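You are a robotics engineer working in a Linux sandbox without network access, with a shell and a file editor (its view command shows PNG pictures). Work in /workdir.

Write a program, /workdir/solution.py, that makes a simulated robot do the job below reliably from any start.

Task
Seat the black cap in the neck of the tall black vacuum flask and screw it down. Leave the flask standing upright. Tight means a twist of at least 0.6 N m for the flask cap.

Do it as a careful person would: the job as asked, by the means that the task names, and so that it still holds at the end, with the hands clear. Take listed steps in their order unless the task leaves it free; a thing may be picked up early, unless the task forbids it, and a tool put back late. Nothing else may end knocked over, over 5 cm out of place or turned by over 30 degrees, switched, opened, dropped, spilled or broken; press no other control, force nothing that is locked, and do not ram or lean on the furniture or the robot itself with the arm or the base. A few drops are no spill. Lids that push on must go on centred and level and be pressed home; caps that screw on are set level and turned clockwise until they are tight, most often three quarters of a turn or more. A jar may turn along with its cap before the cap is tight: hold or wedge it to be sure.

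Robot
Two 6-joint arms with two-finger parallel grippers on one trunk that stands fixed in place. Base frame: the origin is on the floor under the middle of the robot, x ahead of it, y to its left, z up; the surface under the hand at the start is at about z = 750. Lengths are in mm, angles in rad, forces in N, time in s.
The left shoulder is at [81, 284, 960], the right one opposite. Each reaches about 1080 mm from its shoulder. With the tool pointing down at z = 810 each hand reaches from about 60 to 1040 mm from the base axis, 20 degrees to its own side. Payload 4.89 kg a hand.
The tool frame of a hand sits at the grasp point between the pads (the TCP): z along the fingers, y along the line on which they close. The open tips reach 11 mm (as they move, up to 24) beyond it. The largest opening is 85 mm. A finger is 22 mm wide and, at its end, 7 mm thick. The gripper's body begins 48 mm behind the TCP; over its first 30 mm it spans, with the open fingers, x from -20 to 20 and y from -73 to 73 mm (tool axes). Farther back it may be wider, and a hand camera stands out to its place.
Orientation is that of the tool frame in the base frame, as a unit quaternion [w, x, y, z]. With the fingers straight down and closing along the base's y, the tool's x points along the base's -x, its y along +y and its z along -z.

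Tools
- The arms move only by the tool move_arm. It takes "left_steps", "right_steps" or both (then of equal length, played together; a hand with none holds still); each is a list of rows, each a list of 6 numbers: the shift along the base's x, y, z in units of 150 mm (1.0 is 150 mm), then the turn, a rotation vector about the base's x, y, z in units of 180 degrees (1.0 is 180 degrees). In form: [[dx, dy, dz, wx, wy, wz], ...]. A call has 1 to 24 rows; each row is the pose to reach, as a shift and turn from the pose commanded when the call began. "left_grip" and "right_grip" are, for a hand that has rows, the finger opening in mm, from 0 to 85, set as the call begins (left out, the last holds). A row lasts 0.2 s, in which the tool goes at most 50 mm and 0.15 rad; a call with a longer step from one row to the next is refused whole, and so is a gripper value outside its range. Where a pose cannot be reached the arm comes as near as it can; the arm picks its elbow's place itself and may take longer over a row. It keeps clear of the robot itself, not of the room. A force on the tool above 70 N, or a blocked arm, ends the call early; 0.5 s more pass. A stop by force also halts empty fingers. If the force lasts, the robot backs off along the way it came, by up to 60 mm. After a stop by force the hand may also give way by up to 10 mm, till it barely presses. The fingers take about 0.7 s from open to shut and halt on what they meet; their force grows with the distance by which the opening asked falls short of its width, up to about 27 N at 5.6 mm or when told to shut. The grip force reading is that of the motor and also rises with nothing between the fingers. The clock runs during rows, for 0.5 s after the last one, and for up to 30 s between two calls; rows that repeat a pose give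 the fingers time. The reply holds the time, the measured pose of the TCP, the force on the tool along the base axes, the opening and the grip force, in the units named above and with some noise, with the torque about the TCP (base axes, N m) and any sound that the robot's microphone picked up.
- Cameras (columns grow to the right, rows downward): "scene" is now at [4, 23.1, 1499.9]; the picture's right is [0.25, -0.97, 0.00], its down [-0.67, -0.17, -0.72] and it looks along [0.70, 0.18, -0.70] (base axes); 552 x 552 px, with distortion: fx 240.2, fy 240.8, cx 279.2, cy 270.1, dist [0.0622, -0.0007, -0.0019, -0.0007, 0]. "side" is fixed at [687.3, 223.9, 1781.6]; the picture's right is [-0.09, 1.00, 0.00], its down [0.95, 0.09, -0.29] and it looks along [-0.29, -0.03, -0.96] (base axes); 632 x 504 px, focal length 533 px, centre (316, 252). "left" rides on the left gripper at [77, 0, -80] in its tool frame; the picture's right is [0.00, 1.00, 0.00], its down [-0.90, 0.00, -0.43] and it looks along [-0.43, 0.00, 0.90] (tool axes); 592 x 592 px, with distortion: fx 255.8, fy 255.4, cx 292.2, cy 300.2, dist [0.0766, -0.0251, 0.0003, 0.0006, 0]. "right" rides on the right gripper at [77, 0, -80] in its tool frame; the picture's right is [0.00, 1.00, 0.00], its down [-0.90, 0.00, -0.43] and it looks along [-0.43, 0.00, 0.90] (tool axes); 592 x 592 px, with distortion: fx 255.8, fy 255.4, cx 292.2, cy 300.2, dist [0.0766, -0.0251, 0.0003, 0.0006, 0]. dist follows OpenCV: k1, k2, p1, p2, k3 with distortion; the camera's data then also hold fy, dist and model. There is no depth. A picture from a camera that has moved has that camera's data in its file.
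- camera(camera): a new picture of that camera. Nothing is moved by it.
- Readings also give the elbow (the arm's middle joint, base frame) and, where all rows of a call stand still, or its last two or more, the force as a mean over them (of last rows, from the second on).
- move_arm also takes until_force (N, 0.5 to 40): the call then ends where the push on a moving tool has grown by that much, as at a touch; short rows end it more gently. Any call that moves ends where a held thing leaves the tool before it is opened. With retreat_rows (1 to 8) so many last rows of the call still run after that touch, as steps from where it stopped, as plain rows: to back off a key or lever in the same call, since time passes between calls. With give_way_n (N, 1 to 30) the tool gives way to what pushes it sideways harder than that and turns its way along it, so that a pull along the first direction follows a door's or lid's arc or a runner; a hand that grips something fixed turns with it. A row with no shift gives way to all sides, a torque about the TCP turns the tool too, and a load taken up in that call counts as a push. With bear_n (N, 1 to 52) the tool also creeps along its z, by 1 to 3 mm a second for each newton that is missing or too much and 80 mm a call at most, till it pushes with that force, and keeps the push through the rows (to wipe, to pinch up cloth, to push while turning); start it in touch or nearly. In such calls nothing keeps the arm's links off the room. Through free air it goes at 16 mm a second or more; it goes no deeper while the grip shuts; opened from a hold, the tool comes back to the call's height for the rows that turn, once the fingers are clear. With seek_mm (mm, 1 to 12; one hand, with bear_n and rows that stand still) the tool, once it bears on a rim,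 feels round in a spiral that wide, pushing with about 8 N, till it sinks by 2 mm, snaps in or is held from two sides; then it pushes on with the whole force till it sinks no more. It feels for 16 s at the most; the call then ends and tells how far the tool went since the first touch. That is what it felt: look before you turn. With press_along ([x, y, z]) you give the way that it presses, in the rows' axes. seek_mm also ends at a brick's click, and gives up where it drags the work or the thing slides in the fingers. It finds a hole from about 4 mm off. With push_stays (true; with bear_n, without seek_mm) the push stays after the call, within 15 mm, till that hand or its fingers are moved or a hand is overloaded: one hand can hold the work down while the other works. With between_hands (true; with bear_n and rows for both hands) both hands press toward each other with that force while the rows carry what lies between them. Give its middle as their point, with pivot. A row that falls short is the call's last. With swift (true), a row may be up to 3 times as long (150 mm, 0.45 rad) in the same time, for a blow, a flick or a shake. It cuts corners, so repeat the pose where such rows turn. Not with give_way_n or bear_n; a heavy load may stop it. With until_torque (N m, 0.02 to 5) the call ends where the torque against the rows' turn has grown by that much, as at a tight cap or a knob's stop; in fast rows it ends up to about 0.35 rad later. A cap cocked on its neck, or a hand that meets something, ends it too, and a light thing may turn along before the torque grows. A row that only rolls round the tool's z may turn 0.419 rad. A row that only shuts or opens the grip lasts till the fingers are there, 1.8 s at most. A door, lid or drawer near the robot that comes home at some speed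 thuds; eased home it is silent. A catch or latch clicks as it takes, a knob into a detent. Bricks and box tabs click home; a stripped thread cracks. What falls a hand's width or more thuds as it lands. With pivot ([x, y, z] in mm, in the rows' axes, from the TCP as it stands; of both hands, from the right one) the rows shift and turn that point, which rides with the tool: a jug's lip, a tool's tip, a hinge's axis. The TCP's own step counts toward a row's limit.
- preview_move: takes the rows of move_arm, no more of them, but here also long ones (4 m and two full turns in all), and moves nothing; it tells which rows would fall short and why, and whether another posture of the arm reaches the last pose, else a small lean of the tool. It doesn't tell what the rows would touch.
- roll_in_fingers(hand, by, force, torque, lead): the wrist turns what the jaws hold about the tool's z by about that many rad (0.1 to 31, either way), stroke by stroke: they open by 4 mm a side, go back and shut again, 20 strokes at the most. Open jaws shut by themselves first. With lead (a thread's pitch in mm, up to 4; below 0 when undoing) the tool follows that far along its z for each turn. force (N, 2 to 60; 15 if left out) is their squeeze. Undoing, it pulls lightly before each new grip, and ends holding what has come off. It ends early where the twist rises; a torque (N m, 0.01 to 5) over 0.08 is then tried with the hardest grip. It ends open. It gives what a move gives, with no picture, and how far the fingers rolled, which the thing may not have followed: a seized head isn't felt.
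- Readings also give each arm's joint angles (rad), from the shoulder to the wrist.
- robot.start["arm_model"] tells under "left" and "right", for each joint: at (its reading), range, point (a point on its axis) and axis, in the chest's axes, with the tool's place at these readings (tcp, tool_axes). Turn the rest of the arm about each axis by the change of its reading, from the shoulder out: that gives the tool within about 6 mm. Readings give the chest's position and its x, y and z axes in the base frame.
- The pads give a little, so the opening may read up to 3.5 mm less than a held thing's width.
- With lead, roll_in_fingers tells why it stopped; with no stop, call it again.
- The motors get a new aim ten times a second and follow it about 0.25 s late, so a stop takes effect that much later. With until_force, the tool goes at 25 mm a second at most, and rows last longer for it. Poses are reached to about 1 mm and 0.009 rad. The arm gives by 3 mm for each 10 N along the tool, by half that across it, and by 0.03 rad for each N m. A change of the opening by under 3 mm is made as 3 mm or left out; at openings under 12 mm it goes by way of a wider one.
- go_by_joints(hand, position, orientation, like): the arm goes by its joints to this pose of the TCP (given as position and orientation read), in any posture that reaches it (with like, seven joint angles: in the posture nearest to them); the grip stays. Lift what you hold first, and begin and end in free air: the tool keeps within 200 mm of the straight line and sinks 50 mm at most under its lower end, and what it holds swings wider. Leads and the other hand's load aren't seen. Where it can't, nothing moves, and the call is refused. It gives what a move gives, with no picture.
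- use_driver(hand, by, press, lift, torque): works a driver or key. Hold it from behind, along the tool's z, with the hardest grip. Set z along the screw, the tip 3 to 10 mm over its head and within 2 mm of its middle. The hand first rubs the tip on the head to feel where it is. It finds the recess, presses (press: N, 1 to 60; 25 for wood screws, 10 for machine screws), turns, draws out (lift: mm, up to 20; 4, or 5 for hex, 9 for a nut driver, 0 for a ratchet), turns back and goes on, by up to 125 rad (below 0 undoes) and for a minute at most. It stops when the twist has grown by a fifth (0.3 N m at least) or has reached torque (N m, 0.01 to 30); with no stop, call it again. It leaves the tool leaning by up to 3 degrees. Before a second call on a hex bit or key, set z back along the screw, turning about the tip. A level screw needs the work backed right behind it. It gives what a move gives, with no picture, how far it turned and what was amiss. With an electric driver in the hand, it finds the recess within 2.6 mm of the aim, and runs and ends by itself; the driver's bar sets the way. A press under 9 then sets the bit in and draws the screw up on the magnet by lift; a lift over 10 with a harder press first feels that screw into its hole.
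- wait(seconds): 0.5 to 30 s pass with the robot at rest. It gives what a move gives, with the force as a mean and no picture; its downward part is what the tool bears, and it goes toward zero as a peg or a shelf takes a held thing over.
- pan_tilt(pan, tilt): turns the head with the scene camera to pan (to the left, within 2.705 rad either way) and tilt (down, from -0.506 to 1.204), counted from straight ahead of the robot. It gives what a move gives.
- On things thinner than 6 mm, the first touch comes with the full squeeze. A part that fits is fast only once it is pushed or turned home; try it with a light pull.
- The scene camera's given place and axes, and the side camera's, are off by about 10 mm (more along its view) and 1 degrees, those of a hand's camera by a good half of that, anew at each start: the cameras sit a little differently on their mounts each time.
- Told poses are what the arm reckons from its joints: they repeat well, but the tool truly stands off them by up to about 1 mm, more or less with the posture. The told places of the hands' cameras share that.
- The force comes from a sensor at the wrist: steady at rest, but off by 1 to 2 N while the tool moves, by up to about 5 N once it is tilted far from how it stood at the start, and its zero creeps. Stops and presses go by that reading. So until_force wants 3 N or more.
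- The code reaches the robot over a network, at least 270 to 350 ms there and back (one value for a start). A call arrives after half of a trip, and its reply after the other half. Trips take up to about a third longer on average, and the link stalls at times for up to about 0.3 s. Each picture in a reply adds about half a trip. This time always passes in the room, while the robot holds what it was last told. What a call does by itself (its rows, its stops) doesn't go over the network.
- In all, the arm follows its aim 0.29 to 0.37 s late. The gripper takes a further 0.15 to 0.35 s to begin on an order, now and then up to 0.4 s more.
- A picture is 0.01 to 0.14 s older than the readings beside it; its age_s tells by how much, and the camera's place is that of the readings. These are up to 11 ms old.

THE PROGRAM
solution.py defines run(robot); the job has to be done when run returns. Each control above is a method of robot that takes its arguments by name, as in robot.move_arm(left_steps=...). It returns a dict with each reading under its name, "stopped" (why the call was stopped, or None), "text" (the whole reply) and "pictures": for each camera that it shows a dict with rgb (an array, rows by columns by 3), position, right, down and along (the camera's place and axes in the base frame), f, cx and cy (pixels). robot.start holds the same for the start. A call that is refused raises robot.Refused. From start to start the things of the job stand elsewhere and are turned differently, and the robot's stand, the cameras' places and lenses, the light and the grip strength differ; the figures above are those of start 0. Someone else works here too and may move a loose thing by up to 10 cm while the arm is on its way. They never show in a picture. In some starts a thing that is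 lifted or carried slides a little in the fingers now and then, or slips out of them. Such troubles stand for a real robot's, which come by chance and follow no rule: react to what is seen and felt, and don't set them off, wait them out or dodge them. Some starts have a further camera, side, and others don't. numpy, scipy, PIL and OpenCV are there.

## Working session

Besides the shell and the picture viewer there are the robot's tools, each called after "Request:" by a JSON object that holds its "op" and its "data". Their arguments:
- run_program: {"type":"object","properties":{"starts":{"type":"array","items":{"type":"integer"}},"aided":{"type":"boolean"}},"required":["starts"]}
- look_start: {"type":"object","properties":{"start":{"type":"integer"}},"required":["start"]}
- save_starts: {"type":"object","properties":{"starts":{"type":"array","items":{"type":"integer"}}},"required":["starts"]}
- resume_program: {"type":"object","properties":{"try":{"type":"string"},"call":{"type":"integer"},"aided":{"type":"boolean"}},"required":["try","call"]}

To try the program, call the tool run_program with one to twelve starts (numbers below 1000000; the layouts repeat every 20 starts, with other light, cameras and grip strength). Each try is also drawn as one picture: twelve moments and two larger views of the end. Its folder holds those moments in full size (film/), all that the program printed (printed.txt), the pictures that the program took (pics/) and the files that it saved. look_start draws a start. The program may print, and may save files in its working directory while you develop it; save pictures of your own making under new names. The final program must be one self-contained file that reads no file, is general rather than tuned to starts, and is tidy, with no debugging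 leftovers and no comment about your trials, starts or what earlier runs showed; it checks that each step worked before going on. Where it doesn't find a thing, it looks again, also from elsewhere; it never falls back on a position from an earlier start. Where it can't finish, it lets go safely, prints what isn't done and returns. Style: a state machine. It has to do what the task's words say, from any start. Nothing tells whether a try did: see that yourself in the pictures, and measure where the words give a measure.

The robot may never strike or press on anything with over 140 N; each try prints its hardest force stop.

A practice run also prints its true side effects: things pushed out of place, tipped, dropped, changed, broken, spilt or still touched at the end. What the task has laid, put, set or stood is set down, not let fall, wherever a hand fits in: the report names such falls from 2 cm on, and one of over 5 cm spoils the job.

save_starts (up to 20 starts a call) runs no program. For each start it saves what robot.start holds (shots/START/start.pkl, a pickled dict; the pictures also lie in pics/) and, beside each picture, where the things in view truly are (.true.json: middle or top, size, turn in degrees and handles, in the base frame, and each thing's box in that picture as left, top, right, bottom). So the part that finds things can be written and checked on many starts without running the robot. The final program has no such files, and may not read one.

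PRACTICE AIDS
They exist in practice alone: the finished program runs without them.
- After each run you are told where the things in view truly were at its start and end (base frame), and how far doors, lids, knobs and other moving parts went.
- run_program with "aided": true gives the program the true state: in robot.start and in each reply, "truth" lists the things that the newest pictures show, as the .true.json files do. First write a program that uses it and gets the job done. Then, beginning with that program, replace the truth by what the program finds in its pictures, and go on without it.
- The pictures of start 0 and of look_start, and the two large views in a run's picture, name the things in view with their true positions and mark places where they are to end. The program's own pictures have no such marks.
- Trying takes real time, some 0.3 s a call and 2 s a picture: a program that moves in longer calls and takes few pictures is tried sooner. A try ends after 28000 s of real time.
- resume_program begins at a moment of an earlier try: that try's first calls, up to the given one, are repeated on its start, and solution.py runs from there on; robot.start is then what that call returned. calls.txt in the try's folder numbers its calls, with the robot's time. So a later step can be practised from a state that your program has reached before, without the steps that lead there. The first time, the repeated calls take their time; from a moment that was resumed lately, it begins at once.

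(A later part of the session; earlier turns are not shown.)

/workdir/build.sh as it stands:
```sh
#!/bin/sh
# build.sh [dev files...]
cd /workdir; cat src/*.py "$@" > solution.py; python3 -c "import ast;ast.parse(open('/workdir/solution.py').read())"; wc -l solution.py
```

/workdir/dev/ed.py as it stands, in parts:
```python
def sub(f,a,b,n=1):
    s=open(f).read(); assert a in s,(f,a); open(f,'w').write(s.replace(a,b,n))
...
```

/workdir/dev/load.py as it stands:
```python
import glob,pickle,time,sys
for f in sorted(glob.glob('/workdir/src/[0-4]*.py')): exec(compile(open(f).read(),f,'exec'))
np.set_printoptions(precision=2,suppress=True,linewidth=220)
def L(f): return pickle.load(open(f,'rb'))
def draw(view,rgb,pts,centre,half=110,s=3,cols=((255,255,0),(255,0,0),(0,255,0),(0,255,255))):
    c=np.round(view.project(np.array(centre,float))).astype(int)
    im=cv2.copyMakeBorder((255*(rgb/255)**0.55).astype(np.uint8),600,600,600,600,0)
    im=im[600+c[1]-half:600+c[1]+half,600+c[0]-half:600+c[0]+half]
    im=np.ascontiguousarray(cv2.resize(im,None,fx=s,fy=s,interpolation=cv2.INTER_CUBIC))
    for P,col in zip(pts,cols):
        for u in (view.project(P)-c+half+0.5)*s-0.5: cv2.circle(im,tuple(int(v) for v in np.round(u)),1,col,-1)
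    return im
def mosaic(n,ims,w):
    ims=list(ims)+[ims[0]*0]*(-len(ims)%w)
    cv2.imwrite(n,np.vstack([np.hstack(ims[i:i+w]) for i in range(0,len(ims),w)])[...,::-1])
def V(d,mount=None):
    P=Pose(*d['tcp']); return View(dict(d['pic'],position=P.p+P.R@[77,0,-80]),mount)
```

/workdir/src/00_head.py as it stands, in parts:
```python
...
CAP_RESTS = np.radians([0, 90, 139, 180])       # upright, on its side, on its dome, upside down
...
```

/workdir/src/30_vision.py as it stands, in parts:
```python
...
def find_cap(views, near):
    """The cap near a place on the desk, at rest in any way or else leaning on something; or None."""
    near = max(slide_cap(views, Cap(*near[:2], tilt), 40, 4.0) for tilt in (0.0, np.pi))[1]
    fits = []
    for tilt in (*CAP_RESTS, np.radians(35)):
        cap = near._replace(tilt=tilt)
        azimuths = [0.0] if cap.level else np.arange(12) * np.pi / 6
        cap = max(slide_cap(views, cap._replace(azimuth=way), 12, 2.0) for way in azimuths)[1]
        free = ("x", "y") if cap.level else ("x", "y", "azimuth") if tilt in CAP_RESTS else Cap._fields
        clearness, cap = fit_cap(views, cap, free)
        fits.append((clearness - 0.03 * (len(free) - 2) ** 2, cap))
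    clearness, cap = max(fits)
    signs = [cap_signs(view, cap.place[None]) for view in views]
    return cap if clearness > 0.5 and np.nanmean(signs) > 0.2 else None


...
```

```bash
cd /workdir && cat src/40_hand.py src/50_job.py
```

```text
# ---------------------------------------------------------------- the robot

class Link:
    """The robot and its newest readings."""

    def __init__(self, robot):
        self.robot, self.reading, self.bumps = robot, robot.start, 0

    def call(self, control, **arguments):
        try:
            self.reading = getattr(self.robot, control)(**arguments)
        except self.robot.Refused as refusal:
            raise Trouble(f"{control} was refused: {refusal}") from refusal
        stopped = self.reading["stopped"]
        self.bumps += any(sign in (stopped or "") for sign in ("was blocked", "passed its limit"))
        return stopped

    def picture(self, name):
        return self.robot.camera(camera=name)["pictures"][name]


class Hand:
    """One arm with its gripper, wrist sensor and camera."""

    def __init__(self, link, name):
        self.link, self.name = link, name
        self.model = ArmModel(name, link.reading["arm_model"][name], link.reading["chest position"])
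        place, axes = camera_pose(link.picture(name))
        self.camera_at = (place - self.pose.p) @ axes       # from the TCP, in the camera's axes
        self.mount = None       # how the camera truly sits against its told place, once measured

    def read(self, what):
        return np.array(self.link.reading[f"{self.name}_{what}"], float)

    @property
    def pose(self):
        axes = Rotation.from_quat(np.roll(self.read("orientation"), -1)).as_matrix()
        return Pose(self.read("position"), axes)

    @property
    def joints(self):
        return np.delete(self.read("joint angles"), 2)

    @property
    def balls(self):
        return self.model.balls(self.joints)

    @property
    def width(self):
        return float(self.read("grip_width"))

    @property
    def yaw(self):
        """The heading of a tool whose fingers close level."""
        x, y, _ = self.pose.R[:, 1]
        return np.arctan2(-x, y)

    @property
    def holds_cap(self):
        return abs(self.width - CAP_WIDTH) < 4 and self.read("grip_force") > 8

    def look(self):
        """A picture from the settled hand, placed by the arm's own reading."""
        self.link.call("wait", seconds=0.5)
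        picture = self.link.picture(self.name)
        place = self.pose.p + camera_pose(picture).R @ self.camera_at
        return View(dict(picture, position=place), self.mount)

    def load(self):
        """Force and torque on the tool, at rest."""
        self.link.call("wait", seconds=0.5)
        return self.read("contact_force"), self.read("wrist_torque")

    def twist(self):
        return np.mean([self.load()[1][2] for _ in range(4)])

    def follow(self, poses, grip=None, rest=1, **options):
        """Pass through the poses, then rest for some rows; the reason of a stop, or None."""
        origin, poses = self.pose, poses + poses[-1:] * rest
        if grip is not None:
            options[f"{self.name}_grip"] = grip
        for first in range(0, len(poses), 24):
            chunk = poses[first:first + 24]
            options[f"{self.name}_steps"] = [
                [*((p - origin.p) / 150).tolist(), *(rotvec_between(origin.R, R) / np.pi).tolist()]
                for p, R in chunk]
            stopped = self.link.call("move_arm", **options)
            if stopped:
                return stopped
            origin = chunk[-1]
        return None

    def move(self, goal, step=42.0, **options):
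        return self.follow(line(self.pose, goal, step), **options)

    def shift(self, by, step=42.0, **options):
        return self.move(shifted(self.pose, by), step, **options)

    def unhindered(self, stopped):
        if stopped:
            raise Trouble(f"the {self.name} hand was {stopped.split(';')[0]}")

    def reach(self, goal, step=42.0, within=0.3):
        """A move through free air that is corrected until the reading agrees."""
        for _ in range(3):
            self.unhindered(self.move(goal, step, rest=2))
            if norm(self.pose.p - goal.p) < within:
                break
        if norm(self.pose.p - goal.p) > 3:
            raise Trouble(f"the {self.name} hand fell short of its goal")

    def creep(self, goal):
        """A slow move that should meet nothing."""
        self.unhindered(self.move(goal, step=20, until_force=7))

    def rise(self):
        """Straight up, till the hand and what it holds are above the flask."""
        p, R = self.pose
        if p[2] < TRAVEL_Z - 5:
            self.unhindered(self.move(Pose(at_height(p, TRAVEL_Z), R), rest=2))

    def traverse(self, path):
        self.unhindered(self.follow([self.model.pose(q) for q in path], rest=2))
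        if norm(self.pose.p - self.model.pose(path[-1]).p) > 15:
            raise Trouble(f"the {self.name} hand fell short of its goal")

    def park(self, room, balls):
        """Go to the nearest posture that is well clear of some balls."""
        path = plan_parking(self.model, room, self.joints, balls)
        if not path:
            raise NoWay(f"the {self.name} hand cannot leave the way")
        self.traverse(path)

    def grip(self, opening):
        self.follow([self.pose], grip=opening, rest=0)

    def grip_cap(self):
        self.grip(0)
        if not self.holds_cap:
            raise Trouble(f"the fingers closed to {self.width:.0f} mm, not on the cap")


# ---------------------------------------------------------------- the job

class Job:
    """The state machine: each state does one step, checks it and returns the next state."""

    def __init__(self, robot):
        self.link = Link(robot)
        self.hands = [Hand(self.link, name) for name in ("left", "right")]
        self.fixed_cameras = [name for name in ("scene", "side") if name in robot.start["pictures"]]
        self.room = OPEN_AIR
        self.flask = None               # the middle of its mouth
        self.leads = []                 # places where the cap may be, the likeliest first
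        self.cap = self.home = None     # how it lies on the desk; where it was first found
        self.turner = self.holder = self.lean = self.stance = None
        self.taking = self.putting = None       # poses to lift the cap and to set it down
        self.cap_offset = None          # from the TCP to the held cap's lower edge
        self.turned = 0.0
        self.misses = 0                 # tries to seat the cap since it was picked up
        self.sweeps = 0                 # since the cap was last found
        self.holding = False            # the holder's fingers are round the flask
        self.progress = Progress.LOOSE

    # ---- shared steps

    def look_around(self, hands):
        views = [View(self.link.picture(name)) for name in self.fixed_cameras]
        views += [hand.look() for hand in hands]
        for view, hand in product(views, self.hands):
            view.screen(hand.balls)
        return views

    def spot_parts(self, views, doubt):
        """Note the flask's rough place and leads for the cap, if the flask stands out in the views."""
        (best, flask), (second, _) = search(views, flask_signs, *FLASK_AREA)[:2]
        if best < 0.5 - doubt or best - second < 0.2 - doubt:
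            return False
        self.flask, self.room = at_height(flask, RIM_Z), self.room.widened(flask)
        for view in views:
            view.screen(flask_balls(flask, 25))
        peaks = search(views, cap_signs, *CAP_AREA)[:4]
        self.leads = [place for score, place in peaks if score > 0.4 - doubt]
        return True

    def travel(self, hand, goal, then=(), room=None):
        """Take a hand to a pose; the other one first leaves the way and the poses that come then."""
        other, model = self.hands[hand is self.hands[0]], hand.model
        room = room or self.room.plus(flask_balls(self.flask, 20 * hand.holds_cap))
        stays = other.holds_cap or self.holding
        joints = model.joints(goal)
        path = joints is not None and plan_route(model, room.plus(other.balls) if stays else room,
                                                 hand.joints, joints)
        if not path:
            raise NoWay(f"there is no clear way for the {hand.name} hand")
        postures = [hand.joints] + path + [model.joints(pose, strict=False) for pose in then]
        sweep = np.vstack([model.balls(q) for q in postures])
        if not stays and gap(other.balls, sweep) < 35:
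            other.park(room.plus(hand.balls), sweep)
        hand.traverse(path)

    def spot_mouth(self):
        """Look for the mouth from so high up that it is found even if the flask was moved."""
        for pose in plan_views(self.turner.model, self.room, self.flask, SPOT_VIEWS):
            self.travel(self.turner, pose)
            mouth = find_mouth(self.turner.look(), self.flask, 135)
            if mouth is not None:
                self.flask, self.room = mouth, self.room.widened(mouth)
                return True
        return False

    def views_from(self, poses):
        """Pictures by the turner from those of the poses that it can get to."""
        views = []
        for pose in poses:
            try:
                self.travel(self.turner, pose, poses)
                views.append(self.turner.look())
            except NoWay as trouble:
                print(f"A view is left out: {trouble}")
        return views

    def pick_up(self, lift):
        """Go down on the cap with a look at each halt, grip it by its skirt and lift it."""
        turner, goal = self.turner, self.taking
        self.travel(turner, shifted(goal, LIFT * UP), way_up(goal))
        turner.grip(OPEN)
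        mouth = find_mouth(turner.look(), self.flask, 120)
        if mouth is not None and norm(mouth - self.flask) > 12:
            raise Trouble("the flask has been moved")
        for rise in (130, 60):
            turner.creep(shifted(goal, rise * UP))
            cap = follow_cap(turner.look(), self.cap)
            if cap is None:
                raise Trouble("the cap no longer lies under the hand")
            swing = turn((cap.azimuth - self.cap.azimuth) * UP)
            self.cap, goal = cap, Pose(grip_point(cap), swing @ goal.R)
        turner.reach(shifted(goal, 60 * UP), within=0.6)
        turner.creep(goal)
        self.taking = goal
        turner.grip_cap()
        turner.reach(shifted(goal, lift * UP), within=3)

    def set_down(self, pose):
        """Lower the held cap till it touches the desk near a pose, and leave it there."""
        turner = self.turner
        height = LIFT if turner.pose.p[2] > RIM_Z else LOW_LIFT
        self.travel(turner, shifted(pose, height * UP), way_up(pose))
        turner.creep(shifted(pose, 45 * UP))
        turner.move(shifted(pose, -14 * UP), step=4, until_force=4)
        turner.grip(OPEN)
        turner.creep(shifted(turner.pose, 60 * UP))
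        turner.rise()

    def regrip(self, yaw):
        """Take the seated cap anew at a yaw; gives the twist read with no load."""
        turner, stance = self.turner, self.stance
        depth = SEAT_DEPTH + THREAD_LEAD * np.clip(self.turned / (2 * np.pi), 0, 1)
        now = wrap(turner.yaw, (stance.first_yaw + stance.last_yaw) / 2)
        poses = [neck_pose(self.flask, way, self.lean, -depth)
                 for way in np.linspace(now, yaw, 2 + int(abs(yaw - now) / 0.13))]
        turner.grip(CAP_WIDTH + 14)
        turner.reach(poses[0], step=8, within=2)
        turner.follow(poses[1:])
        turner.reach(poses[-1], within=0.6)
        slack = turner.twist()
        turner.grip_cap()
        turner.shift(-1.5 * UP)
        return slack

    def spin(self, angle, step, **options):
        """Turn the gripped cap clockwise along its thread; gives how far, and the reason of a stop."""
        (p, R), yaw = self.turner.pose, self.turner.yaw
        poses = [Pose(p - THREAD_LEAD * way / (2 * np.pi) * UP, turn(-way * UP) @ R)
                 for way in np.linspace(0, angle, int(np.ceil(abs(angle) / step)) + 1)[1:]]
        stopped = self.turner.follow(poses, **options)
        if not self.turner.holds_cap:
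            raise Trouble("the fingers lost the cap")
        turned = wrap(yaw - self.turner.yaw, angle / 2)
        self.turned += turned
        return turned, stopped

    def free_flask(self):
        """Take the holder away; the turner keeps the flask down while the fingers come free."""
        turner, holder = self.turner, self.holder
        clear, beside, _ = way_in(self.flask, self.stance.heading)
        press = 6 * UP * turner.holds_cap
        turner.shift(-press, step=2)
        try:
            holder.grip(OPEN)
            holder.reach(Pose(at_height(holder.pose.p, HOLD_ENTRY_Z), holder.pose.R), step=2, within=1)
            holder.creep(beside)
            self.holding = False
            holder.reach(clear, within=3)
        finally:
            turner.shift(press, step=2)

    def let_go(self):
        """Empty the hands and take them clear; a cap that is not on the flask goes back on the desk."""
        if self.holding:
            self.free_flask()
        if self.turner is None:
            return
        if self.turner.holds_cap and self.progress < Progress.SEATED:
            self.turner.rise()
            self.set_down(self.taking)
        else:
            self.turner.grip(OPEN)
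            if self.turner.pose.p[2] < TRAVEL_Z - 60:
                self.turner.creep(shifted(self.turner.pose, 55 * UP))
            self.turner.rise()

    # ---- states

    def survey(self):
        """Find both parts roughly from where the cameras are."""
        found = self.spot_parts(self.look_around(self.hands), doubt=0.0)
        return self.pinpoint if found and self.leads else self.sweep

    def sweep(self):
        """Find both parts roughly from lookouts all over the desk."""
        views, self.sweeps = [], self.sweeps + 1
        if self.sweeps > MAX_SWEEPS:
            print("The flask and its cap were not both found on the desk.")
            return self.give_up
        for x, y, yaw in LOOKOUTS:
            hand = self.hands[y < 0]
            self.link.call("pan_tilt", pan=float(np.arctan2(y, x)), tilt=0.85)
            self.travel(hand, Pose(np.array([x, y, 1230.0]), tool_axes(yaw)), room=OPEN_AIR)
            views += self.look_around([hand])
        if not self.spot_parts(views, doubt=0.15):
            raise Trouble("the flask is not to be seen")
        if self.sweeps > 1:     # the cap may be hidden at the flask's foot
            self.leads += list(at_height(self.flask, DESK_Z) + 100 * spokes(UP, 7))
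        return self.pinpoint

    def pinpoint(self):
        """Find the flask's mouth with the camera of the hand that is to turn the cap."""
        if self.turner is None:
            guess = Cap(*(self.leads + [self.flask])[0][:2])
            roles = plan_roles(self.hands, self.room.widened(guess.place), guess, self.flask)
            self.turner = roles.turner if roles else self.hands[int(self.flask[1] < 0)]
        if not self.spot_mouth():
            return self.sweep
        return self.calibrate if self.turner.mount is None else self.inspect

    def calibrate(self):
        """Look at the mouth from all round, to learn how the turner's camera sits."""
        views = self.views_from(plan_views(self.turner.model, self.room, self.flask, MOUNT_VIEWS))
        sightings = [(view, find_mouth(view, self.flask, 25)) for view in views]
        sightings = [(view, mouth) for view, mouth in sightings if mouth is not None]
        found = len(sightings) >= 5 and fit_mount(*zip(*sightings))
        if not found:
            raise Trouble("the pictures of the mouth do not agree")
        self.turner.mount, self.flask = found
        return self.inspect

    def inspect(self):
        """Look at the leads from several sides, to learn where and how the cap lies."""
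        for lead in self.leads:
            views = self.views_from(plan_lookouts(self.turner.model, self.room, self.flask, lead))
            self.cap = find_cap(views, lead) if views else None
            if self.cap and norm((self.cap.place - self.flask)[:2]) > CAP_WIDTH:
                break
        else:
            return self.sweep
        if self.home is None:
            self.home, self.room = self.cap.place, self.room.widened(self.cap.place, behind=200)
        self.leads, self.sweeps = [self.cap.place], 0
        return self.assign_hands

    def assign_hands(self):
        """Choose the turner, or else a hand that first stands the cap up within its reach.

        A cap that has rolled away may lie against something, so the hands try to keep on its near side.
        """
        for space in (35, 55, 80, 110):
            room = self.room.widened(self.cap.place, space, space, space)
            roles = not self.cap.tilt and plan_roles(self.hands, room, self.cap, self.flask)
            if roles:
                self.turner, self.holder, self.lean, self.taking = roles
                self.room = room
                return self.pinpoint if self.turner.mount is None else self.grasp
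            transfer = plan_transfer(self.hands, room, self.cap, self.home, self.flask)
            if transfer:
                self.room, (self.turner, self.taking, self.putting) = room, transfer
                return self.pinpoint if self.turner.mount is None else self.transfer
        raise Trouble("the cap is out of reach")

    def transfer(self):
        """Set the cap down near its first place, tipped toward upright."""
        self.pick_up(LOW_LIFT)
        self.set_down(self.putting)
        self.leads = [at_height(self.putting.p, DESK_Z)]
        return self.inspect

    def grasp(self):
        """Lift the upright cap above the flask's height."""
        self.pick_up(LIFT)
        self.misses = 0
        return self.aim

    def retake(self):
        """Grip the cap where it was left on the flask, unless the mouth is seen open."""
        reached, self.progress = self.progress, Progress.LOOSE
        if self.spot_mouth():
            return self.survey
        pose = neck_pose(self.flask, self.stance.seat_yaw, self.lean, -SEAT_DEPTH)
        self.travel(self.turner, shifted(pose, 75 * UP), [pose])
        self.turner.creep(pose)
        self.turner.grip_cap()
        self.progress = reached
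        if reached == Progress.SEATED:
            return self.hold
        self.turner.rise()
        return self.aim

    def aim(self):
        """Carry the cap beside the mouth and measure both in one picture."""
        turner = self.turner
        stance = plan_stance(turner.model, self.holder.model, self.room, self.flask, self.lean)
        if stance is None:
            raise Trouble("the hands find no room at the flask")
        self.stance, on_neck = stance, neck_pose(self.flask, stance.seat_yaw, self.lean, -SEAT_DEPTH)
        self.travel(turner, mouth_view(self.flask, on_neck.R), [on_neck])
        view = turner.look()
        foot, mouth = find_held_cap(view, turner.pose), find_mouth(view, self.flask, 20)
        if not turner.holds_cap or foot is None:
            raise Trouble("the cap is not held level")
        if mouth is None:
            if not self.spot_mouth():
                raise Trouble("the flask's mouth is not to be seen")
            return self.aim
        self.cap_offset = on_neck.R @ turner.pose.R.T @ (foot - turner.pose.p)
        moved, self.flask = norm(mouth - self.flask) > 8, mouth
        return self.aim if moved else self.seat

    def seat(self):
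        """Lower the cap over the neck; where it lands on the rim, feel which way it has to go."""
        turner, self.progress = self.turner, Progress.AT_NECK
        on_rim = Pose(self.flask - self.cap_offset, tool_axes(self.stance.seat_yaw, self.lean))
        turner.reach(shifted(on_rim, 30 * UP), within=1)
        touched = turner.move(shifted(on_rim, 6 * UP), step=4, until_force=4)
        for _ in range(0 if touched else 6):
            turner.reach(shifted(on_rim, 5 * UP))
            _, torque = turner.load()
            turner.move(shifted(on_rim, -(SEAT_DEPTH + 7) * UP), step=2, until_force=4)
            depth = on_rim.p[2] - turner.pose.p[2]
            if turner.holds_cap and abs(depth - SEAT_DEPTH) < 4:
                self.flask, self.turned = at_height(turner.pose.p + self.cap_offset, RIM_Z), 0.0
                turner.shift(-1.5 * UP)
                return self.hold
            if not turner.holds_cap or abs(depth) > 4:
                break
            turner.shift(-3.5 * UP, step=1.5, rest=2)
            lever = np.cross(UP, turner.load()[1] - torque)
            turner.shift(7 * UP)
            on_rim = shifted(on_rim, 0.8 * unit(lever))
        self.misses += 1
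        if not turner.holds_cap or self.misses > 1:
            raise Trouble("the cap did not go over the neck")
        turner.rise()
        return self.aim

    def hold(self):
        """Take the flask by its shoulder with the other hand and press it onto the desk."""
        holder, heading = self.holder, self.stance.heading
        clear, beside, around = way_in(self.flask, heading)
        self.travel(holder, clear)
        holder.grip(OPEN)
        if holder.move(beside, step=20, until_force=7):
            holder.reach(clear, within=3)
            raise Trouble("the holding hand met something on its way down")
        holder.reach(beside, within=0.6)
        self.holding = True
        holder.creep(around)
        holder.move(hold_pose(self.flask, heading, z=HOLD_Z), step=3, until_force=7)
        holder.grip(0)
        if holder.width < 76:
            raise Trouble(f"the holding fingers closed to {holder.width:.0f} mm, not on the flask")
        holder.shift(-8 * UP, step=2)
        self.progress = Progress.SEATED
        return self.screw

    def screw(self):
        """Turn the cap clockwise stroke by stroke, at the end in small steps, till it is tight."""
        stance, left, small_steps = self.stance, 0.0, None
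        while self.turned < 4 * np.pi:
            if left < 0.05:
                slack, left = self.regrip(stance.first_yaw), stance.first_yaw - stance.last_yaw
            if small_steps is None:
                turned, stopped = self.spin(left, step=0.1, until_torque=0.2)
                small_steps = 0 if stopped else None
            else:
                turned, _ = self.spin(0.04, step=0.02)
                twist, small_steps = self.turner.twist() - slack, small_steps + 1
                if twist > 0.45 and self.turned < np.pi:
                    return self.unscrew
                if twist >= TIGHT or (small_steps >= 48 and twist >= TIGHT_ENOUGH):
                    print(f"The cap bore {twist:.2f} N m after {np.degrees(self.turned):.0f} degrees.")
                    self.progress = Progress.TIGHT
                    return self.release
                if small_steps >= 5 and twist < 0.12:
                    small_steps = None
                elif small_steps in (16, 24, 32):
                    self.holder.shift(-2.5 * UP)
            left -= turned
        raise Trouble("the cap turns without getting tight")

    def unscrew(self):
        """Back off a cap that jammed long before it was down, to seat it anew."""
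        stance = self.stance
        for _ in range(6):
            self.regrip(stance.last_yaw)
            self.spin(-min(stance.first_yaw - stance.last_yaw, self.turned + 0.5), step=0.1)
            if self.turned < -0.3:
                break
        self.free_flask()
        self.progress = Progress.AT_NECK
        raise Trouble("the cap jammed on the neck")

    def release(self):
        """Let go of the flask first, then of the cap."""
        self.let_go()
        return self.check

    def check(self):
        """See that the flask stands as before, with the cap on its neck."""
        poses = plan_views(self.turner.model, self.room, self.flask, CHECK_VIEWS)
        if any(shows_capped_flask(view, self.flask) for view in self.views_from(poses)):
            self.progress = Progress.CHECKED
        return None

    def recover(self):
        """After a trouble, empty the hands and let things come to rest, to begin again."""
        if self.link.bumps >= MAX_BUMPS:
            return self.give_up
        self.let_go()
        self.link.call("wait", seconds=3)
        return {Progress.LOOSE: self.survey, Progress.TIGHT: self.check}.get(self.progress, self.retake)

    def give_up(self):
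        """Leave everything at rest and the hands empty."""
        try:
            self.let_go()
        except Trouble as trouble:
            print(f"letting go: {trouble}")
        return None


REPORTS = {
    Progress.LOOSE: "Not done: the cap is neither seated on the flask nor screwed down.",
    Progress.AT_NECK: "Not done: the cap did not go over the flask's neck and is not screwed down.",
    Progress.SEATED: "Not done: the cap sits on the flask but is not tight.",
    Progress.TIGHT: "Not sure: the cap was tightened, but the flask is not seen standing with it.",
    Progress.CHECKED: "Done: the cap is screwed tight and the flask stands upright.",
}


def run(robot):
    job = Job(robot)
    state, visits = job.survey, Counter()
    while state:
        visits[state] += 1
        if visits[state] > MAX_VISITS:
            state = job.give_up
        try:
            state = state()
        except Trouble as trouble:
            print(f"{state.__name__}: {trouble}")
            state = job.recover
    print(REPORTS[job.progress])
```

```bash
cd /workdir && ls dev runs && cat dev/harness.py dev/opt.py dev/tinsp.py dev/ed.py
```

```text
dev:
am.py
base.py
brief.py
drop.py
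ed.py
exp1.py
exp2.py
exp3.py
expbase.py
fuzz.py
harness.py
inject.py
kin.py
lay.py
lint.py
load.py
mounts.pkl
opt.py
probe.py
resume.py
selfprobe.py
t2.py
tcal.py
tcap.py
tcheck.py
tinsp.py
tplan.py
troute.py
tv1.py
tv2.py
tv3.py
tv4.py
tv5.py
tv6.py
vis.py

runs:
002_start12
003_start0
004_start0
005_start0
006_start0
007_start0
008_start0
009_start0
010_start0
011_start21
012_start22
012_start23
012_start24
012_start25
012_start26
012_start27
012_start28
012_start29
012_start30
012_start31
012_start32
012_start33
013_start23
014_start34
014_start35
014_start36
014_start37
014_start38
014_start39
014_start40
014_start41
014_start42
014_start43
014_start44
014_start45
015_start46
015_start47
015_start48
015_start49
015_start50
015_start51
015_start52
015_start53
015_start54
015_start55
015_start56
015_start57
016_start58
016_start59
016_start60
016_start61
016_start62
016_start63
016_start64
016_start65
016_start66
016_start67
016_start68
016_start69
017_start77
017_start84
018_start100
018_start101
018_start102
018_start103
019_start104
019_start105
019_start107
020_start104
021_start104
022_start0
023_start108
023_start109
023_start124
023_start135
024_start108
024_start109
024_start124
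024_start135
025_start108
025_start110
025_start111
025_start112
025_start113
025_start114
025_start116
025_start117
025_start118
025_start119
025_start121
025_start123
026_start140
026_start142
026_start147
026_start151
027_start141
027_start143
027_start151
027_start155
027_start157
027_start159
028_start141
029_start161
029_start163
029_start166
029_start170
029_start172
029_start177
030_start162
030_start167
030_start169
030_start173
031_start162
032_start162
033_start162
034_start162
035_start164
035_start174
035_start175
035_start178
035_start183
035_start186
035_start190
035_start192
036_start176
036_start179
036_start187
036_start189


# ======== development harness
import pickle,sys,time
np.set_printoptions(precision=2,suppress=True,linewidth=220)
_run=run; TRUTH={}; LOG=[None]; JOB=[None]; STATE=['']; NPIC=[0]; SAVE=set()
def log(*a): print(*a,file=LOG[0],flush=True)
def note(r):
    for t in r.get('truth',[]): TRUTH[t['name']]=t
def tstr():
    return ' '.join(f"{k[:2] if k[0]=='v' else 'cap'} {TRUTH[k]['centre']} y{TRUTH[k]['yaw']} t{TRUTH[k]['tilt']}" for k in('vacuum flask','flask cap') if k in TRUTH)
def _call(self,control,_o=Link.call,**a):
    st=_o(self,control,**a); r=self.reading; note(r)
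    hs=[h for h in('left','right') if h+'_steps' in a] or ([JOB[0].turner.name] if JOB[0].turner else [])
    log(f"  {r['time_s']:6.1f} {control[:4]}",*[f"{h[0]} n{len(a.get(h+'_steps',[]))} {r[h+'_position']} w{r[h+'_grip_width']} g{r[h+'_grip_force']} F{r[h+'_contact_force']} T{r[h+'_wrist_torque']}" for h in hs],'STOP '+st[:60] if st else '')
    return st
Link.call=_call
def _picture(self,name):
    r=self.robot.camera(camera=name); note(r); j=JOB[0]
    if j and STATE[0] in SAVE:
        h={h.name:h for h in j.hands}.get(name)
        pickle.dump({'pic':r['pictures'][name],'truth':dict(TRUTH),'tcp':h and tuple(h.pose),'width':h and h.width,'mount':h and h.mount,'flask':j.flask,'leads':j.leads,'camera_at':h and h.camera_at,'balls':np.vstack([x.balls for x in j.hands])},open(f'{NPIC[0]:02d}_{STATE[0]}_{name}.pkl','wb'))
    log('  pic',NPIC[0],name,tstr()); NPIC[0]+=1
    return r['pictures'][name]
Link.picture=_picture
def _init(self,robot,_o=Job.__init__): note(robot.start); _o(self,robot); JOB[0]=self
Job.__init__=_init
SEQ=[]
def traced(f):
    def g(self):
        STATE[0]=f.__name__; SEQ.append(f.__name__[:4]); t=time.process_time(); log('STATE',f.__name__,tstr())
        try: return f(self)
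        except Trouble as e: log('TROUBLE',e); raise
        finally: log(f'  cpu {time.process_time()-t:.1f} flask',self.flask,'cap',self.cap and np.array([*self.cap[:2],*np.degrees(self.cap[2:])]),'leads',[tuple(int(c) for c in l[:2]) for l in self.leads],'off',self.cap_offset,'lean',self.lean,self.turner and self.turner.name,self.stance and np.degrees(self.stance),'turned',np.degrees(self.turned).round())
    g.__name__=f.__name__; return g
for n in 'survey sweep pinpoint assign_hands calibrate inspect transfer grasp aim seat hold screw unscrew release check recover retake give_up'.split():
    if hasattr(Job,n): setattr(Job,n,traced(getattr(Job,n)))
def run(robot):
    LOG[0]=open('log.txt','w'); _run(robot)
    print(' '.join(SEQ),JOB[0].link.reading['time_s'],tstr())
SAVE.update(['aim','grasp','check','inspect'])
"""All inspect triples of some runs: the fit's clearness and blob signs, with the truth."""
import sys,re,os
sys.path.insert(0,'/workdir/dev')
from load import *
def VV(d):
    ca=d['camera_at']; A=camera_pose(d['pic']).R
    return View(dict(d['pic'],position=d['tcp'][0]+(A@ca if ca[0]<30 else d['tcp'][1]@ca)),d['mount'])
def triples(run):
    fs=sorted(glob.glob(run+'/*_inspect_*.pkl'),key=lambda f:int(os.path.basename(f).split('_')[0]))
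    out=[];cur=[];li=0;last=-9
    for f in fs:
        n=int(os.path.basename(f).split('_')[0])
        if n!=last+1: cur=[];li=0
        last=n; cur.append(f)
        if len(cur)==3: out.append((cur,li)); cur=[]; li+=1
    return out
def fits(views,near):
    near = max(slide_cap(views, Cap(*near[:2], tilt), 40, 4.0) for tilt in (0.0, np.pi))[1]
    fits = []
    for tilt in (*CAP_RESTS, np.radians(35)):
        cap = near._replace(tilt=tilt)
        azimuths = [0.0] if cap.level else np.arange(12) * np.pi / 6
        cap = max(slide_cap(views, cap._replace(azimuth=way), 12, 2.0) for way in azimuths)[1]
        free = ("x", "y") if cap.level else ("x", "y", "azimuth") if tilt in CAP_RESTS else Cap._fields
        clearness, cap = fit_cap(views, cap, free)
        fits.append((clearness - 0.03 * (len(free) - 2) ** 2, cap))
    return fits
if __name__=='__main__':
  for run in sys.argv[1:]:
    seen=set()
    for fs,li in triples(run):
        ds=[L(f) for f in fs]
        if li>=len(ds[0]['leads']): continue
        lead=ds[0]['leads'][li]; t=ds[2]['truth'].get('flask cap'); key=tuple((lead[:2]/10).round())
        if key in seen: continue
        seen.add(key)
        ok=t and t['centre'][2]<800 and norm((lead-t['centre'])[:2])<60
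        vs=[VV(d) for d in ds]; F=fits(vs,lead); c,cap=max(F)
        print(run[-3:],os.path.basename(fs[0])[:3],'TRUE %3d'%t['tilt'] if ok else 'none    ','->%3d'%round(np.degrees(cap.tilt)),'clear %.2f'%c,'signs %.2f'%np.nanmean([cap_signs(v,cap.place[None]) for v in vs]),np.array([f[0] for f in F]).round(2),'err',ok and norm((cap.place-t['centre'])[:2]).round(1),'fl',norm((cap.place-ds[0]['flask'])[:2]).round(),flush=True)
def sub(f,a,b,n=1):
    s=open(f).read(); assert a in s,(f,a); open(f,'w').write(s.replace(a,b,n))
def between(f,a,b,new):
    s=open(f).read(); i=s.index(a); j=s.index(b,i) if b else len(s); open(f,'w').write(s[:i]+new+s[j:])
H,A,P,V,D,J=['/workdir/src/'+n+'.py' for n in('00_head','10_arm','20_plan','30_vision','40_hand','50_job')]
```

```bash
cd /workdir && ./build.sh && cat dev/load.py && (time python3 dev/tinsp.py runs/035_* runs/036_* runs/030_* 2>&1) | tail -80
```

```text
1369 solution.py
import glob,pickle,time,sys
for f in sorted(glob.glob('/workdir/src/[0-4]*.py')): exec(compile(open(f).read(),f,'exec'))
np.set_printoptions(precision=2,suppress=True,linewidth=220)
def L(f): return pickle.load(open(f,'rb'))
def draw(view,rgb,pts,centre,half=110,s=3,cols=((255,255,0),(255,0,0),(0,255,0),(0,255,255))):
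    c=np.round(view.project(np.array(centre,float))).astype(int)
    im=cv2.copyMakeBorder((255*(rgb/255)**0.55).astype(np.uint8),600,600,600,600,0)
    im=im[600+c[1]-half:600+c[1]+half,600+c[0]-half:600+c[0]+half]
    im=np.ascontiguousarray(cv2.resize(im,None,fx=s,fy=s,interpolation=cv2.INTER_CUBIC))
    for P,col in zip(pts,cols):
        for u in (view.project(P)-c+half+0.5)*s-0.5: cv2.circle(im,tuple(int(v) for v in np.round(u)),1,col,-1)
    return im
def mosaic(n,ims,w):
    ims=list(ims)+[ims[0]*0]*(-len(ims)%w)
    cv2.imwrite(n,np.vstack([np.hstack(ims[i:i+w]) for i in range(0,len(ims),w)])[...,::-1])
def V(d,mount=None):
    P=Pose(*d['tcp']); return View(dict(d['pic'],position=P.p+P.R@[77,0,-80]),mount)
  print(run[-3:],os.path.basename(fs[0])[:3],'TRUE %3d'%t['tilt'] if ok else 'none    ','->%3d'%round(np.degrees(cap.tilt)),'clear %.2f'%c,'signs %.2f'%np.nanmean([cap_signs(v,cap.place[None]) for v in vs]),np.array([f[0] for f in F]).round(2),'err',ok and norm((cap.place-t['centre'])[:2]).round(1),'fl',norm((cap.place-ds[0]['flask'])[:2]).round(),flush=True)
183 45_ TRUE   0 ->180 clear 0.00 signs nan [ 0.   -0.03 -0.03  0.   -0.12] err 79.9 fl 15.0
183 70_ none     ->180 clear 0.06 signs 0.18 [ 0.06  0.05  0.04  0.06 -0.05] err False fl 611.0
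183 73_ none     ->  0 clear 0.18 signs -0.56 [0.18 0.14 0.15 0.17 0.09] err False fl 715.0
183 76_ none     ->  0 clear 0.14 signs -0.57 [0.14 0.11 0.09 0.12 0.  ] err False fl 83.0
183 79_ none     -> 90 clear 0.19 signs 0.01 [0.16 0.19 0.15 0.17 0.06] err False fl 167.0
183 82_ none     ->180 clear 0.20 signs -0.24 [0.15 0.19 0.14 0.2  0.05] err False fl 94.0
183 112 TRUE 180 ->180 clear 0.73 signs 0.80 [0.54 0.63 0.69 0.73 0.6 ] err 1.4 fl 163.0
183 118 TRUE 138 ->139 clear 0.79 signs 0.95 [0.62 0.64 0.79 0.67 0.59] err 0.7 fl 212.0
183 136 TRUE   0 ->  0 clear 0.90 signs 0.90 [0.9  0.44 0.48 0.39 0.46] err 0.5 fl 178.0
183 148 TRUE 180 ->180 clear 0.73 signs 0.89 [0.5  0.67 0.71 0.73 0.61] err 1.3 fl 195.0
186 15_ TRUE   0 ->  0 clear 0.86 signs 0.88 [0.86 0.48 0.49 0.44 0.69] err 1.4 fl 344.0
186 44_ none     -> 90 clear 0.35 signs -0.05 [0.25 0.35 0.28 0.2  0.13] err False fl 374.0
186 47_ none     ->139 clear 0.35 signs -0.86 [0.3  0.33 0.35 0.33 0.26] err False fl 599.0
186 75_ TRUE  14 -> 90 clear 0.22 signs -0.10 [0.18 0.22 0.16 0.17 0.07] err 72.5 fl 92.0
186 78_ none     -> 90 clear 0.23 signs -0.11 [0.18 0.23 0.14 0.17 0.06] err False fl 90.0
186 81_ none     ->180 clear 0.13 signs -0.44 [0.12 0.11 0.1  0.13 0.01] err False fl 75.0
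186 84_ none     ->180 clear 0.08 signs -0.39 [ 0.08  0.07  0.05  0.08 -0.04] err False fl 76.0
186 87_ none     ->  0 clear 0.08 signs -0.08 [ 0.08  0.07  0.05  0.07 -0.04] err False fl 60.0
186 90_ none     ->  0 clear 0.12 signs -0.08 [ 0.12  0.11  0.09  0.11 -0.01] err False fl 140.0
186 93_ TRUE  14 -> 90 clear 0.20 signs -0.68 [0.15 0.2  0.14 0.17 0.06] err 32.3 fl 82.0
186 115 none     -> 90 clear 0.34 signs 0.03 [0.25 0.34 0.28 0.23 0.14] err False fl 374.0
190 15_ TRUE   0 ->  0 clear 0.85 signs 0.84 [0.85 0.46 0.53 0.45 0.44] err 1.2 fl 115.0
190 45_ TRUE 180 ->139 clear 0.62 signs 0.66 [0.55 0.59 0.62 0.61 0.54] err 6.8 fl 225.0
190 51_ TRUE 180 -> 90 clear 0.59 signs 0.33 [0.53 0.59 0.53 0.57 0.52] err 4.2 fl 248.0
190 62_ TRUE 180 -> 90 clear 0.58 signs 0.18 [0.51 0.58 0.56 0.57 0.5 ] err 3.8 fl 252.0
190 84_ TRUE 180 ->180 clear 0.58 signs 0.78 [0.51 0.58 0.55 0.58 0.5 ] err 7.1 fl 246.0
190 90_ TRUE 139 ->139 clear 0.74 signs 0.95 [0.66 0.49 0.74 0.58 0.5 ] err 2.3 fl 191.0
190 107 TRUE   0 ->  0 clear 0.86 signs 0.81 [0.86 0.49 0.52 0.47 0.72] err 1.2 fl 206.0
192 33_ TRUE   0 ->  0 clear 0.89 signs 0.86 [0.89 0.47 0.54 0.47 0.5 ] err 0.3 fl 203.0
192 63_ none     ->180 clear 0.00 signs nan [ 0.   -0.03 -0.03  0.   -0.12] err False fl 853.0
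192 88_ none     ->180 clear 0.19 signs -0.78 [0.18 0.15 0.15 0.19 0.07] err False fl 608.0
192 91_ none     ->  0 clear 0.10 signs -0.47 [ 0.1   0.09  0.08  0.08 -0.03] err False fl 78.0
192 94_ none     -> 90 clear 0.14 signs -0.04 [0.11 0.14 0.1  0.13 0.02] err False fl 67.0
192 97_ none     ->  0 clear 0.16 signs 0.12 [0.16 0.16 0.14 0.15 0.05] err False fl 75.0
192 100 none     ->180 clear 0.24 signs -0.03 [0.24 0.23 0.2  0.24 0.11] err False fl 80.0
192 103 none     ->180 clear 0.15 signs 0.02 [0.14 0.12 0.12 0.15 0.03] err False fl 72.0
176 15_ TRUE   0 ->  0 clear 0.86 signs 0.88 [0.86 0.47 0.48 0.42 0.69] err 0.5 fl 357.0
176 54_ TRUE   0 ->  0 clear 0.87 signs 0.88 [0.87 0.47 0.46 0.42 0.74] err 0.4 fl 357.0
176 83_ TRUE 139 ->180 clear 0.82 signs 0.98 [0.51 0.69 0.82 0.82 0.7 ] err 6.0 fl 396.0
176 112 TRUE 180 ->180 clear 0.70 signs 0.89 [0.48 0.58 0.64 0.7  0.53] err 0.6 fl 402.0
176 141 TRUE   0 ->  0 clear 0.84 signs 0.81 [0.84 0.46 0.48 0.39 0.72] err 0.1 fl 484.0
176 170 TRUE 180 -> 90 clear 0.47 signs 0.14 [0.4  0.47 0.42 0.44 0.32] err 7.0 fl 612.0
176 195 none     ->  0 clear 0.09 signs -0.08 [ 0.09  0.07  0.06  0.08 -0.04] err False fl 151.0
176 198 none     ->  0 clear 0.11 signs -0.48 [ 0.11  0.09  0.09  0.09 -0.02] err False fl 88.0
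176 201 none     ->  0 clear 0.12 signs -0.04 [ 0.12  0.11  0.09  0.11 -0.  ] err False fl 64.0
176 204 none     -> 90 clear 0.12 signs 0.33 [0.11 0.12 0.12 0.11 0.02] err False fl 36.0
176 207 none     ->180 clear 0.12 signs 0.05 [ 0.11  0.12  0.09  0.12 -0.  ] err False fl 28.0
179 15_ TRUE   0 ->  0 clear 0.85 signs 0.88 [0.85 0.48 0.51 0.41 0.5 ] err 1.5 fl 283.0
179 64_ TRUE 180 ->180 clear 0.56 signs 0.58 [0.46 0.54 0.56 0.56 0.49] err 1.2 fl 85.0
179 67_ none     -> 90 clear 0.18 signs -0.51 [0.14 0.18 0.11 0.14 0.02] err False fl 125.0
179 70_ none     -> 90 clear 0.11 signs 0.00 [0.11 0.11 0.11 0.11 0.01] err False fl 41.0
179 73_ none     ->180 clear 0.12 signs 0.09 [ 0.12  0.09  0.09  0.12 -0.  ] err False fl 116.0
179 76_ none     -> 90 clear 0.13 signs -0.25 [0.12 0.13 0.09 0.12 0.  ] err False fl 123.0
179 79_ none     ->180 clear 0.14 signs -0.42 [0.11 0.13 0.12 0.14 0.05] err False fl 72.0
179 85_ TRUE 138 ->139 clear 0.72 signs 0.96 [0.53 0.51 0.72 0.51 0.45] err 0.8 fl 207.0
179 96_ TRUE 139 ->139 clear 0.71 signs 0.91 [0.48 0.51 0.71 0.49 0.42] err 0.4 fl 158.0
179 102 TRUE   0 ->  0 clear 0.80 signs 0.90 [0.8  0.44 0.48 0.41 0.69] err 1.4 fl 185.0
179 115 TRUE   0 ->  0 clear 0.75 signs 0.79 [0.75 0.48 0.51 0.5  0.47] err 3.1 fl 295.0
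179 127 TRUE   0 ->  0 clear 0.87 signs 0.84 [0.87 0.42 0.46 0.36 0.67] err 0.5 fl 292.0
179 138 TRUE   0 ->  0 clear 0.83 signs 0.70 [0.83 0.42 0.43 0.35 0.71] err 1.1 fl 398.0
187 15_ TRUE   0 ->  0 clear 0.91 signs 0.88 [0.91 0.44 0.55 0.45 0.79] err 0.5 fl 116.0
189 15_ TRUE   0 ->  0 clear 0.88 signs 0.92 [0.88 0.54 0.49 0.46 0.75] err 1.8 fl 178.0
162 46_ TRUE   0 ->  0 clear 0.86 signs 0.89 [0.86 0.45 0.43 0.37 0.69] err 0.4 fl 330.0
162 104 none     ->  0 clear 0.08 signs -0.40 [ 0.08  0.06  0.05  0.08 -0.04] err False fl 84.0
162 107 none     ->180 clear 0.09 signs -0.10 [ 0.08  0.06  0.06  0.09 -0.03] err False fl 71.0
162 110 none     ->  0 clear 0.09 signs -0.11 [ 0.09  0.07  0.07  0.08 -0.03] err False fl 77.0
162 113 none     ->  0 clear 0.09 signs -0.37 [ 0.09  0.08  0.06  0.08 -0.03] err False fl 82.0
162 116 none     ->  0 clear 0.12 signs -0.36 [ 0.12  0.09  0.08  0.12 -0.01] err False fl 81.0
162 119 none     ->  0 clear 0.09 signs -0.20 [ 0.09  0.08  0.07  0.08 -0.04] err False fl 99.0
162 122 none     ->  0 clear 0.14 signs -0.34 [0.14 0.11 0.11 0.11 0.  ] err False fl 78.0
162 147 none     -> 90 clear 0.09 signs 0.05 [ 0.08  0.09  0.07  0.09 -0.03] err False fl 49.0
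162 150 none     ->  0 clear 0.09 signs -0.12 [ 0.09  0.07  0.07  0.09 -0.03] err False fl 77.0
162 153 none     ->180 clear 0.09 signs -0.64 [ 0.09  0.06  0.07  0.09 -0.03] err False fl 74.0
162 156 none     ->  0 clear 0.12 signs -0.37 [ 0.12  0.09  0.08  0.11 -0.01] err False fl 81.0
162 159 none     ->180 clear 0.08 signs -0.39 [ 0.08  0.06  0.06  0.08 -0.04] err False fl 71.0
162 162 none     ->  0 clear 0.13 signs -0.35 [ 0.13  0.11  0.1   0.1  -0.  ] err False fl 78.0
167 28_ TRUE   0 ->  0 clear 0.85 signs 0.84 [0.85 0.45 0.53 0.41 0.73] err 1.0 fl 115.0
169 28_ TRUE   0 ->  0 clear 0.87 signs 0.90 [0.87 0.49 0.49 0.42 0.76] err 1.9 fl 177.0
173 46_ TRUE   0 ->  0 clear 0.86 signs 0.83 [0.86 0.44 0.46 0.4  0.67] err 1.1 fl 310.0
real	7m22.412s
user	7m19.773s
sys	0m1.629s
```

```bash
cd /workdir && python3 - <<'E'
import sys; sys.path.insert(0,'dev')
from ed import *
sub(V,'''    """The cap near a place on the desk, at rest in any way or else leaning on something; or None."""
''','''    """The cap near a place on the desk, at rest in any way or else leaning on something; or None.

    The less likely a tilt is, the clearer its outline has to be.
    """
''')
sub(V,"    for tilt in (*CAP_RESTS, np.radians(35)):\n","    for tilt, handicap in zip((*CAP_RESTS, np.radians(35)), (0.0, 0.07, 0.03, 0.0, 0.12)):\n")
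sub(V,"fits.append((clearness - 0.03 * (len(free) - 2) ** 2, cap))","fits.append((clearness - handicap, cap))")
sub(V,"clearness > 0.5 and np.nanmean(signs) > 0.2","clearness > 0.42 and np.nanmean(signs) > 0.1")
E
./build.sh && python3 dev/lint.py; ./build.sh dev/harness.py dev/opt.py
```

```text
1372 solution.py
undefined []
attrs? {'x', 'azimuth', 'obstacles', 'left', 'y', '_replace', 'right', 'tilt', 'far', 'p'}
unused ['run']
long []
1413 solution.py
```

Request:
{"op": "run_program", "data": {"starts": [189,172,179,193], "aided": true}}

```text
start 189: the program ran to its end; ended at 350 s after 184 calls; force stops 0; side effects: none; picture: runs/037_start189/film.png
truly, at the start (base frame, mm): vacuum flask middle [525.0, -8.0, 897.0], turned 62.0 degrees
truly, at the end (base frame, mm): vacuum flask middle [525.0, -8.0, 897.0], turned 53.0 degrees; flask cap middle [525.0, -8.0, 1046.0], turned -165.0 degrees
The cap bore 0.87 N m after 356 degrees.
Done: the cap is screwed tight and the flask stands upright.
surv pinp cali insp assi gras aim seat hold scre rele chec 349.6 va [525.0, -8.0, 897.0] y53.0 t0 cap [525.0, -8.0, 1046.0] y-165.0 t0

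start 172: the program ran to its end; ended at 311 s after 161 calls; force stops 0; side effects: none; picture: runs/037_start172/film.png
truly, at the start (base frame, mm): vacuum flask middle [791.0, 100.0, 897.0], turned -113.0 degrees
truly, at the end (base frame, mm): vacuum flask middle [791.0, 100.0, 897.0], turned -116.0 degrees; flask cap middle [791.0, 100.0, 1046.0], turned -145.0 degrees
The cap bore 0.81 N m after 350 degrees.
Done: the cap is screwed tight and the flask stands upright.
surv pinp cali insp assi gras aim seat hold scre rele chec 310.4 va [791.0, 100.0, 897.0] y-116.0 t0 cap [791.0, 100.0, 1046.0] y-145.0 t0

start 179: the program ran to its end; ended at 735 s after 390 calls; force stops 0; side effects: none; picture: runs/037_start179/film.png
truly, at the start (base frame, mm): vacuum flask middle [553.0, -147.0, 897.0], turned -27.0 degrees
truly, at the end (base frame, mm): vacuum flask middle [554.0, -147.0, 897.0], turned -26.0 degrees; flask cap middle [554.0, -147.0, 1046.0], turned 65.0 degrees
aim: the left hand was stopped in row 4 (left hand): the held thing left the tool
seat: the cap did not go over the neck
The cap bore 0.86 N m after 347 degrees.
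Done: the cap is screwed tight and the flask stands upright.
surv pinp cali insp assi gras aim reco surv pinp insp assi pinp cali insp assi gras aim seat aim seat reco reta surv pinp insp assi gras aim seat hold scre rele chec 734.8 va [554.0, -147.0, 897.0] y-26.0 t0 cap [554.0, -147.0, 1046.0] y65.0 t0

start 193: the program ran to its end; ended at 313 s after 164 calls; force stops 0; side effects: none; picture: runs/037_start193/film.png
truly, at the start (base frame, mm): vacuum flask middle [781.0, -88.0, 897.0], turned -157.0 degrees
truly, at the end (base frame, mm): vacuum flask middle [781.0, -89.0, 897.0], turned -161.0 degrees; flask cap middle [781.0, -89.0, 1046.0], turned -167.0 degrees
truly, parts that move: laptop lid turns from 0 (shut) to 115 (open) degrees: 115.5 at the start, 115.5 to 115.5 on the way, 115.5 at the end
The cap bore 0.84 N m after 352 degrees.
Done: the cap is screwed tight and the flask stands upright.
surv pinp cali insp assi gras aim seat hold scre rele chec 312.7 va [781.0, -89.0, 897.0] y-161.0 t0 cap [781.0, -89.0, 1046.0] y-167.0 t0
```

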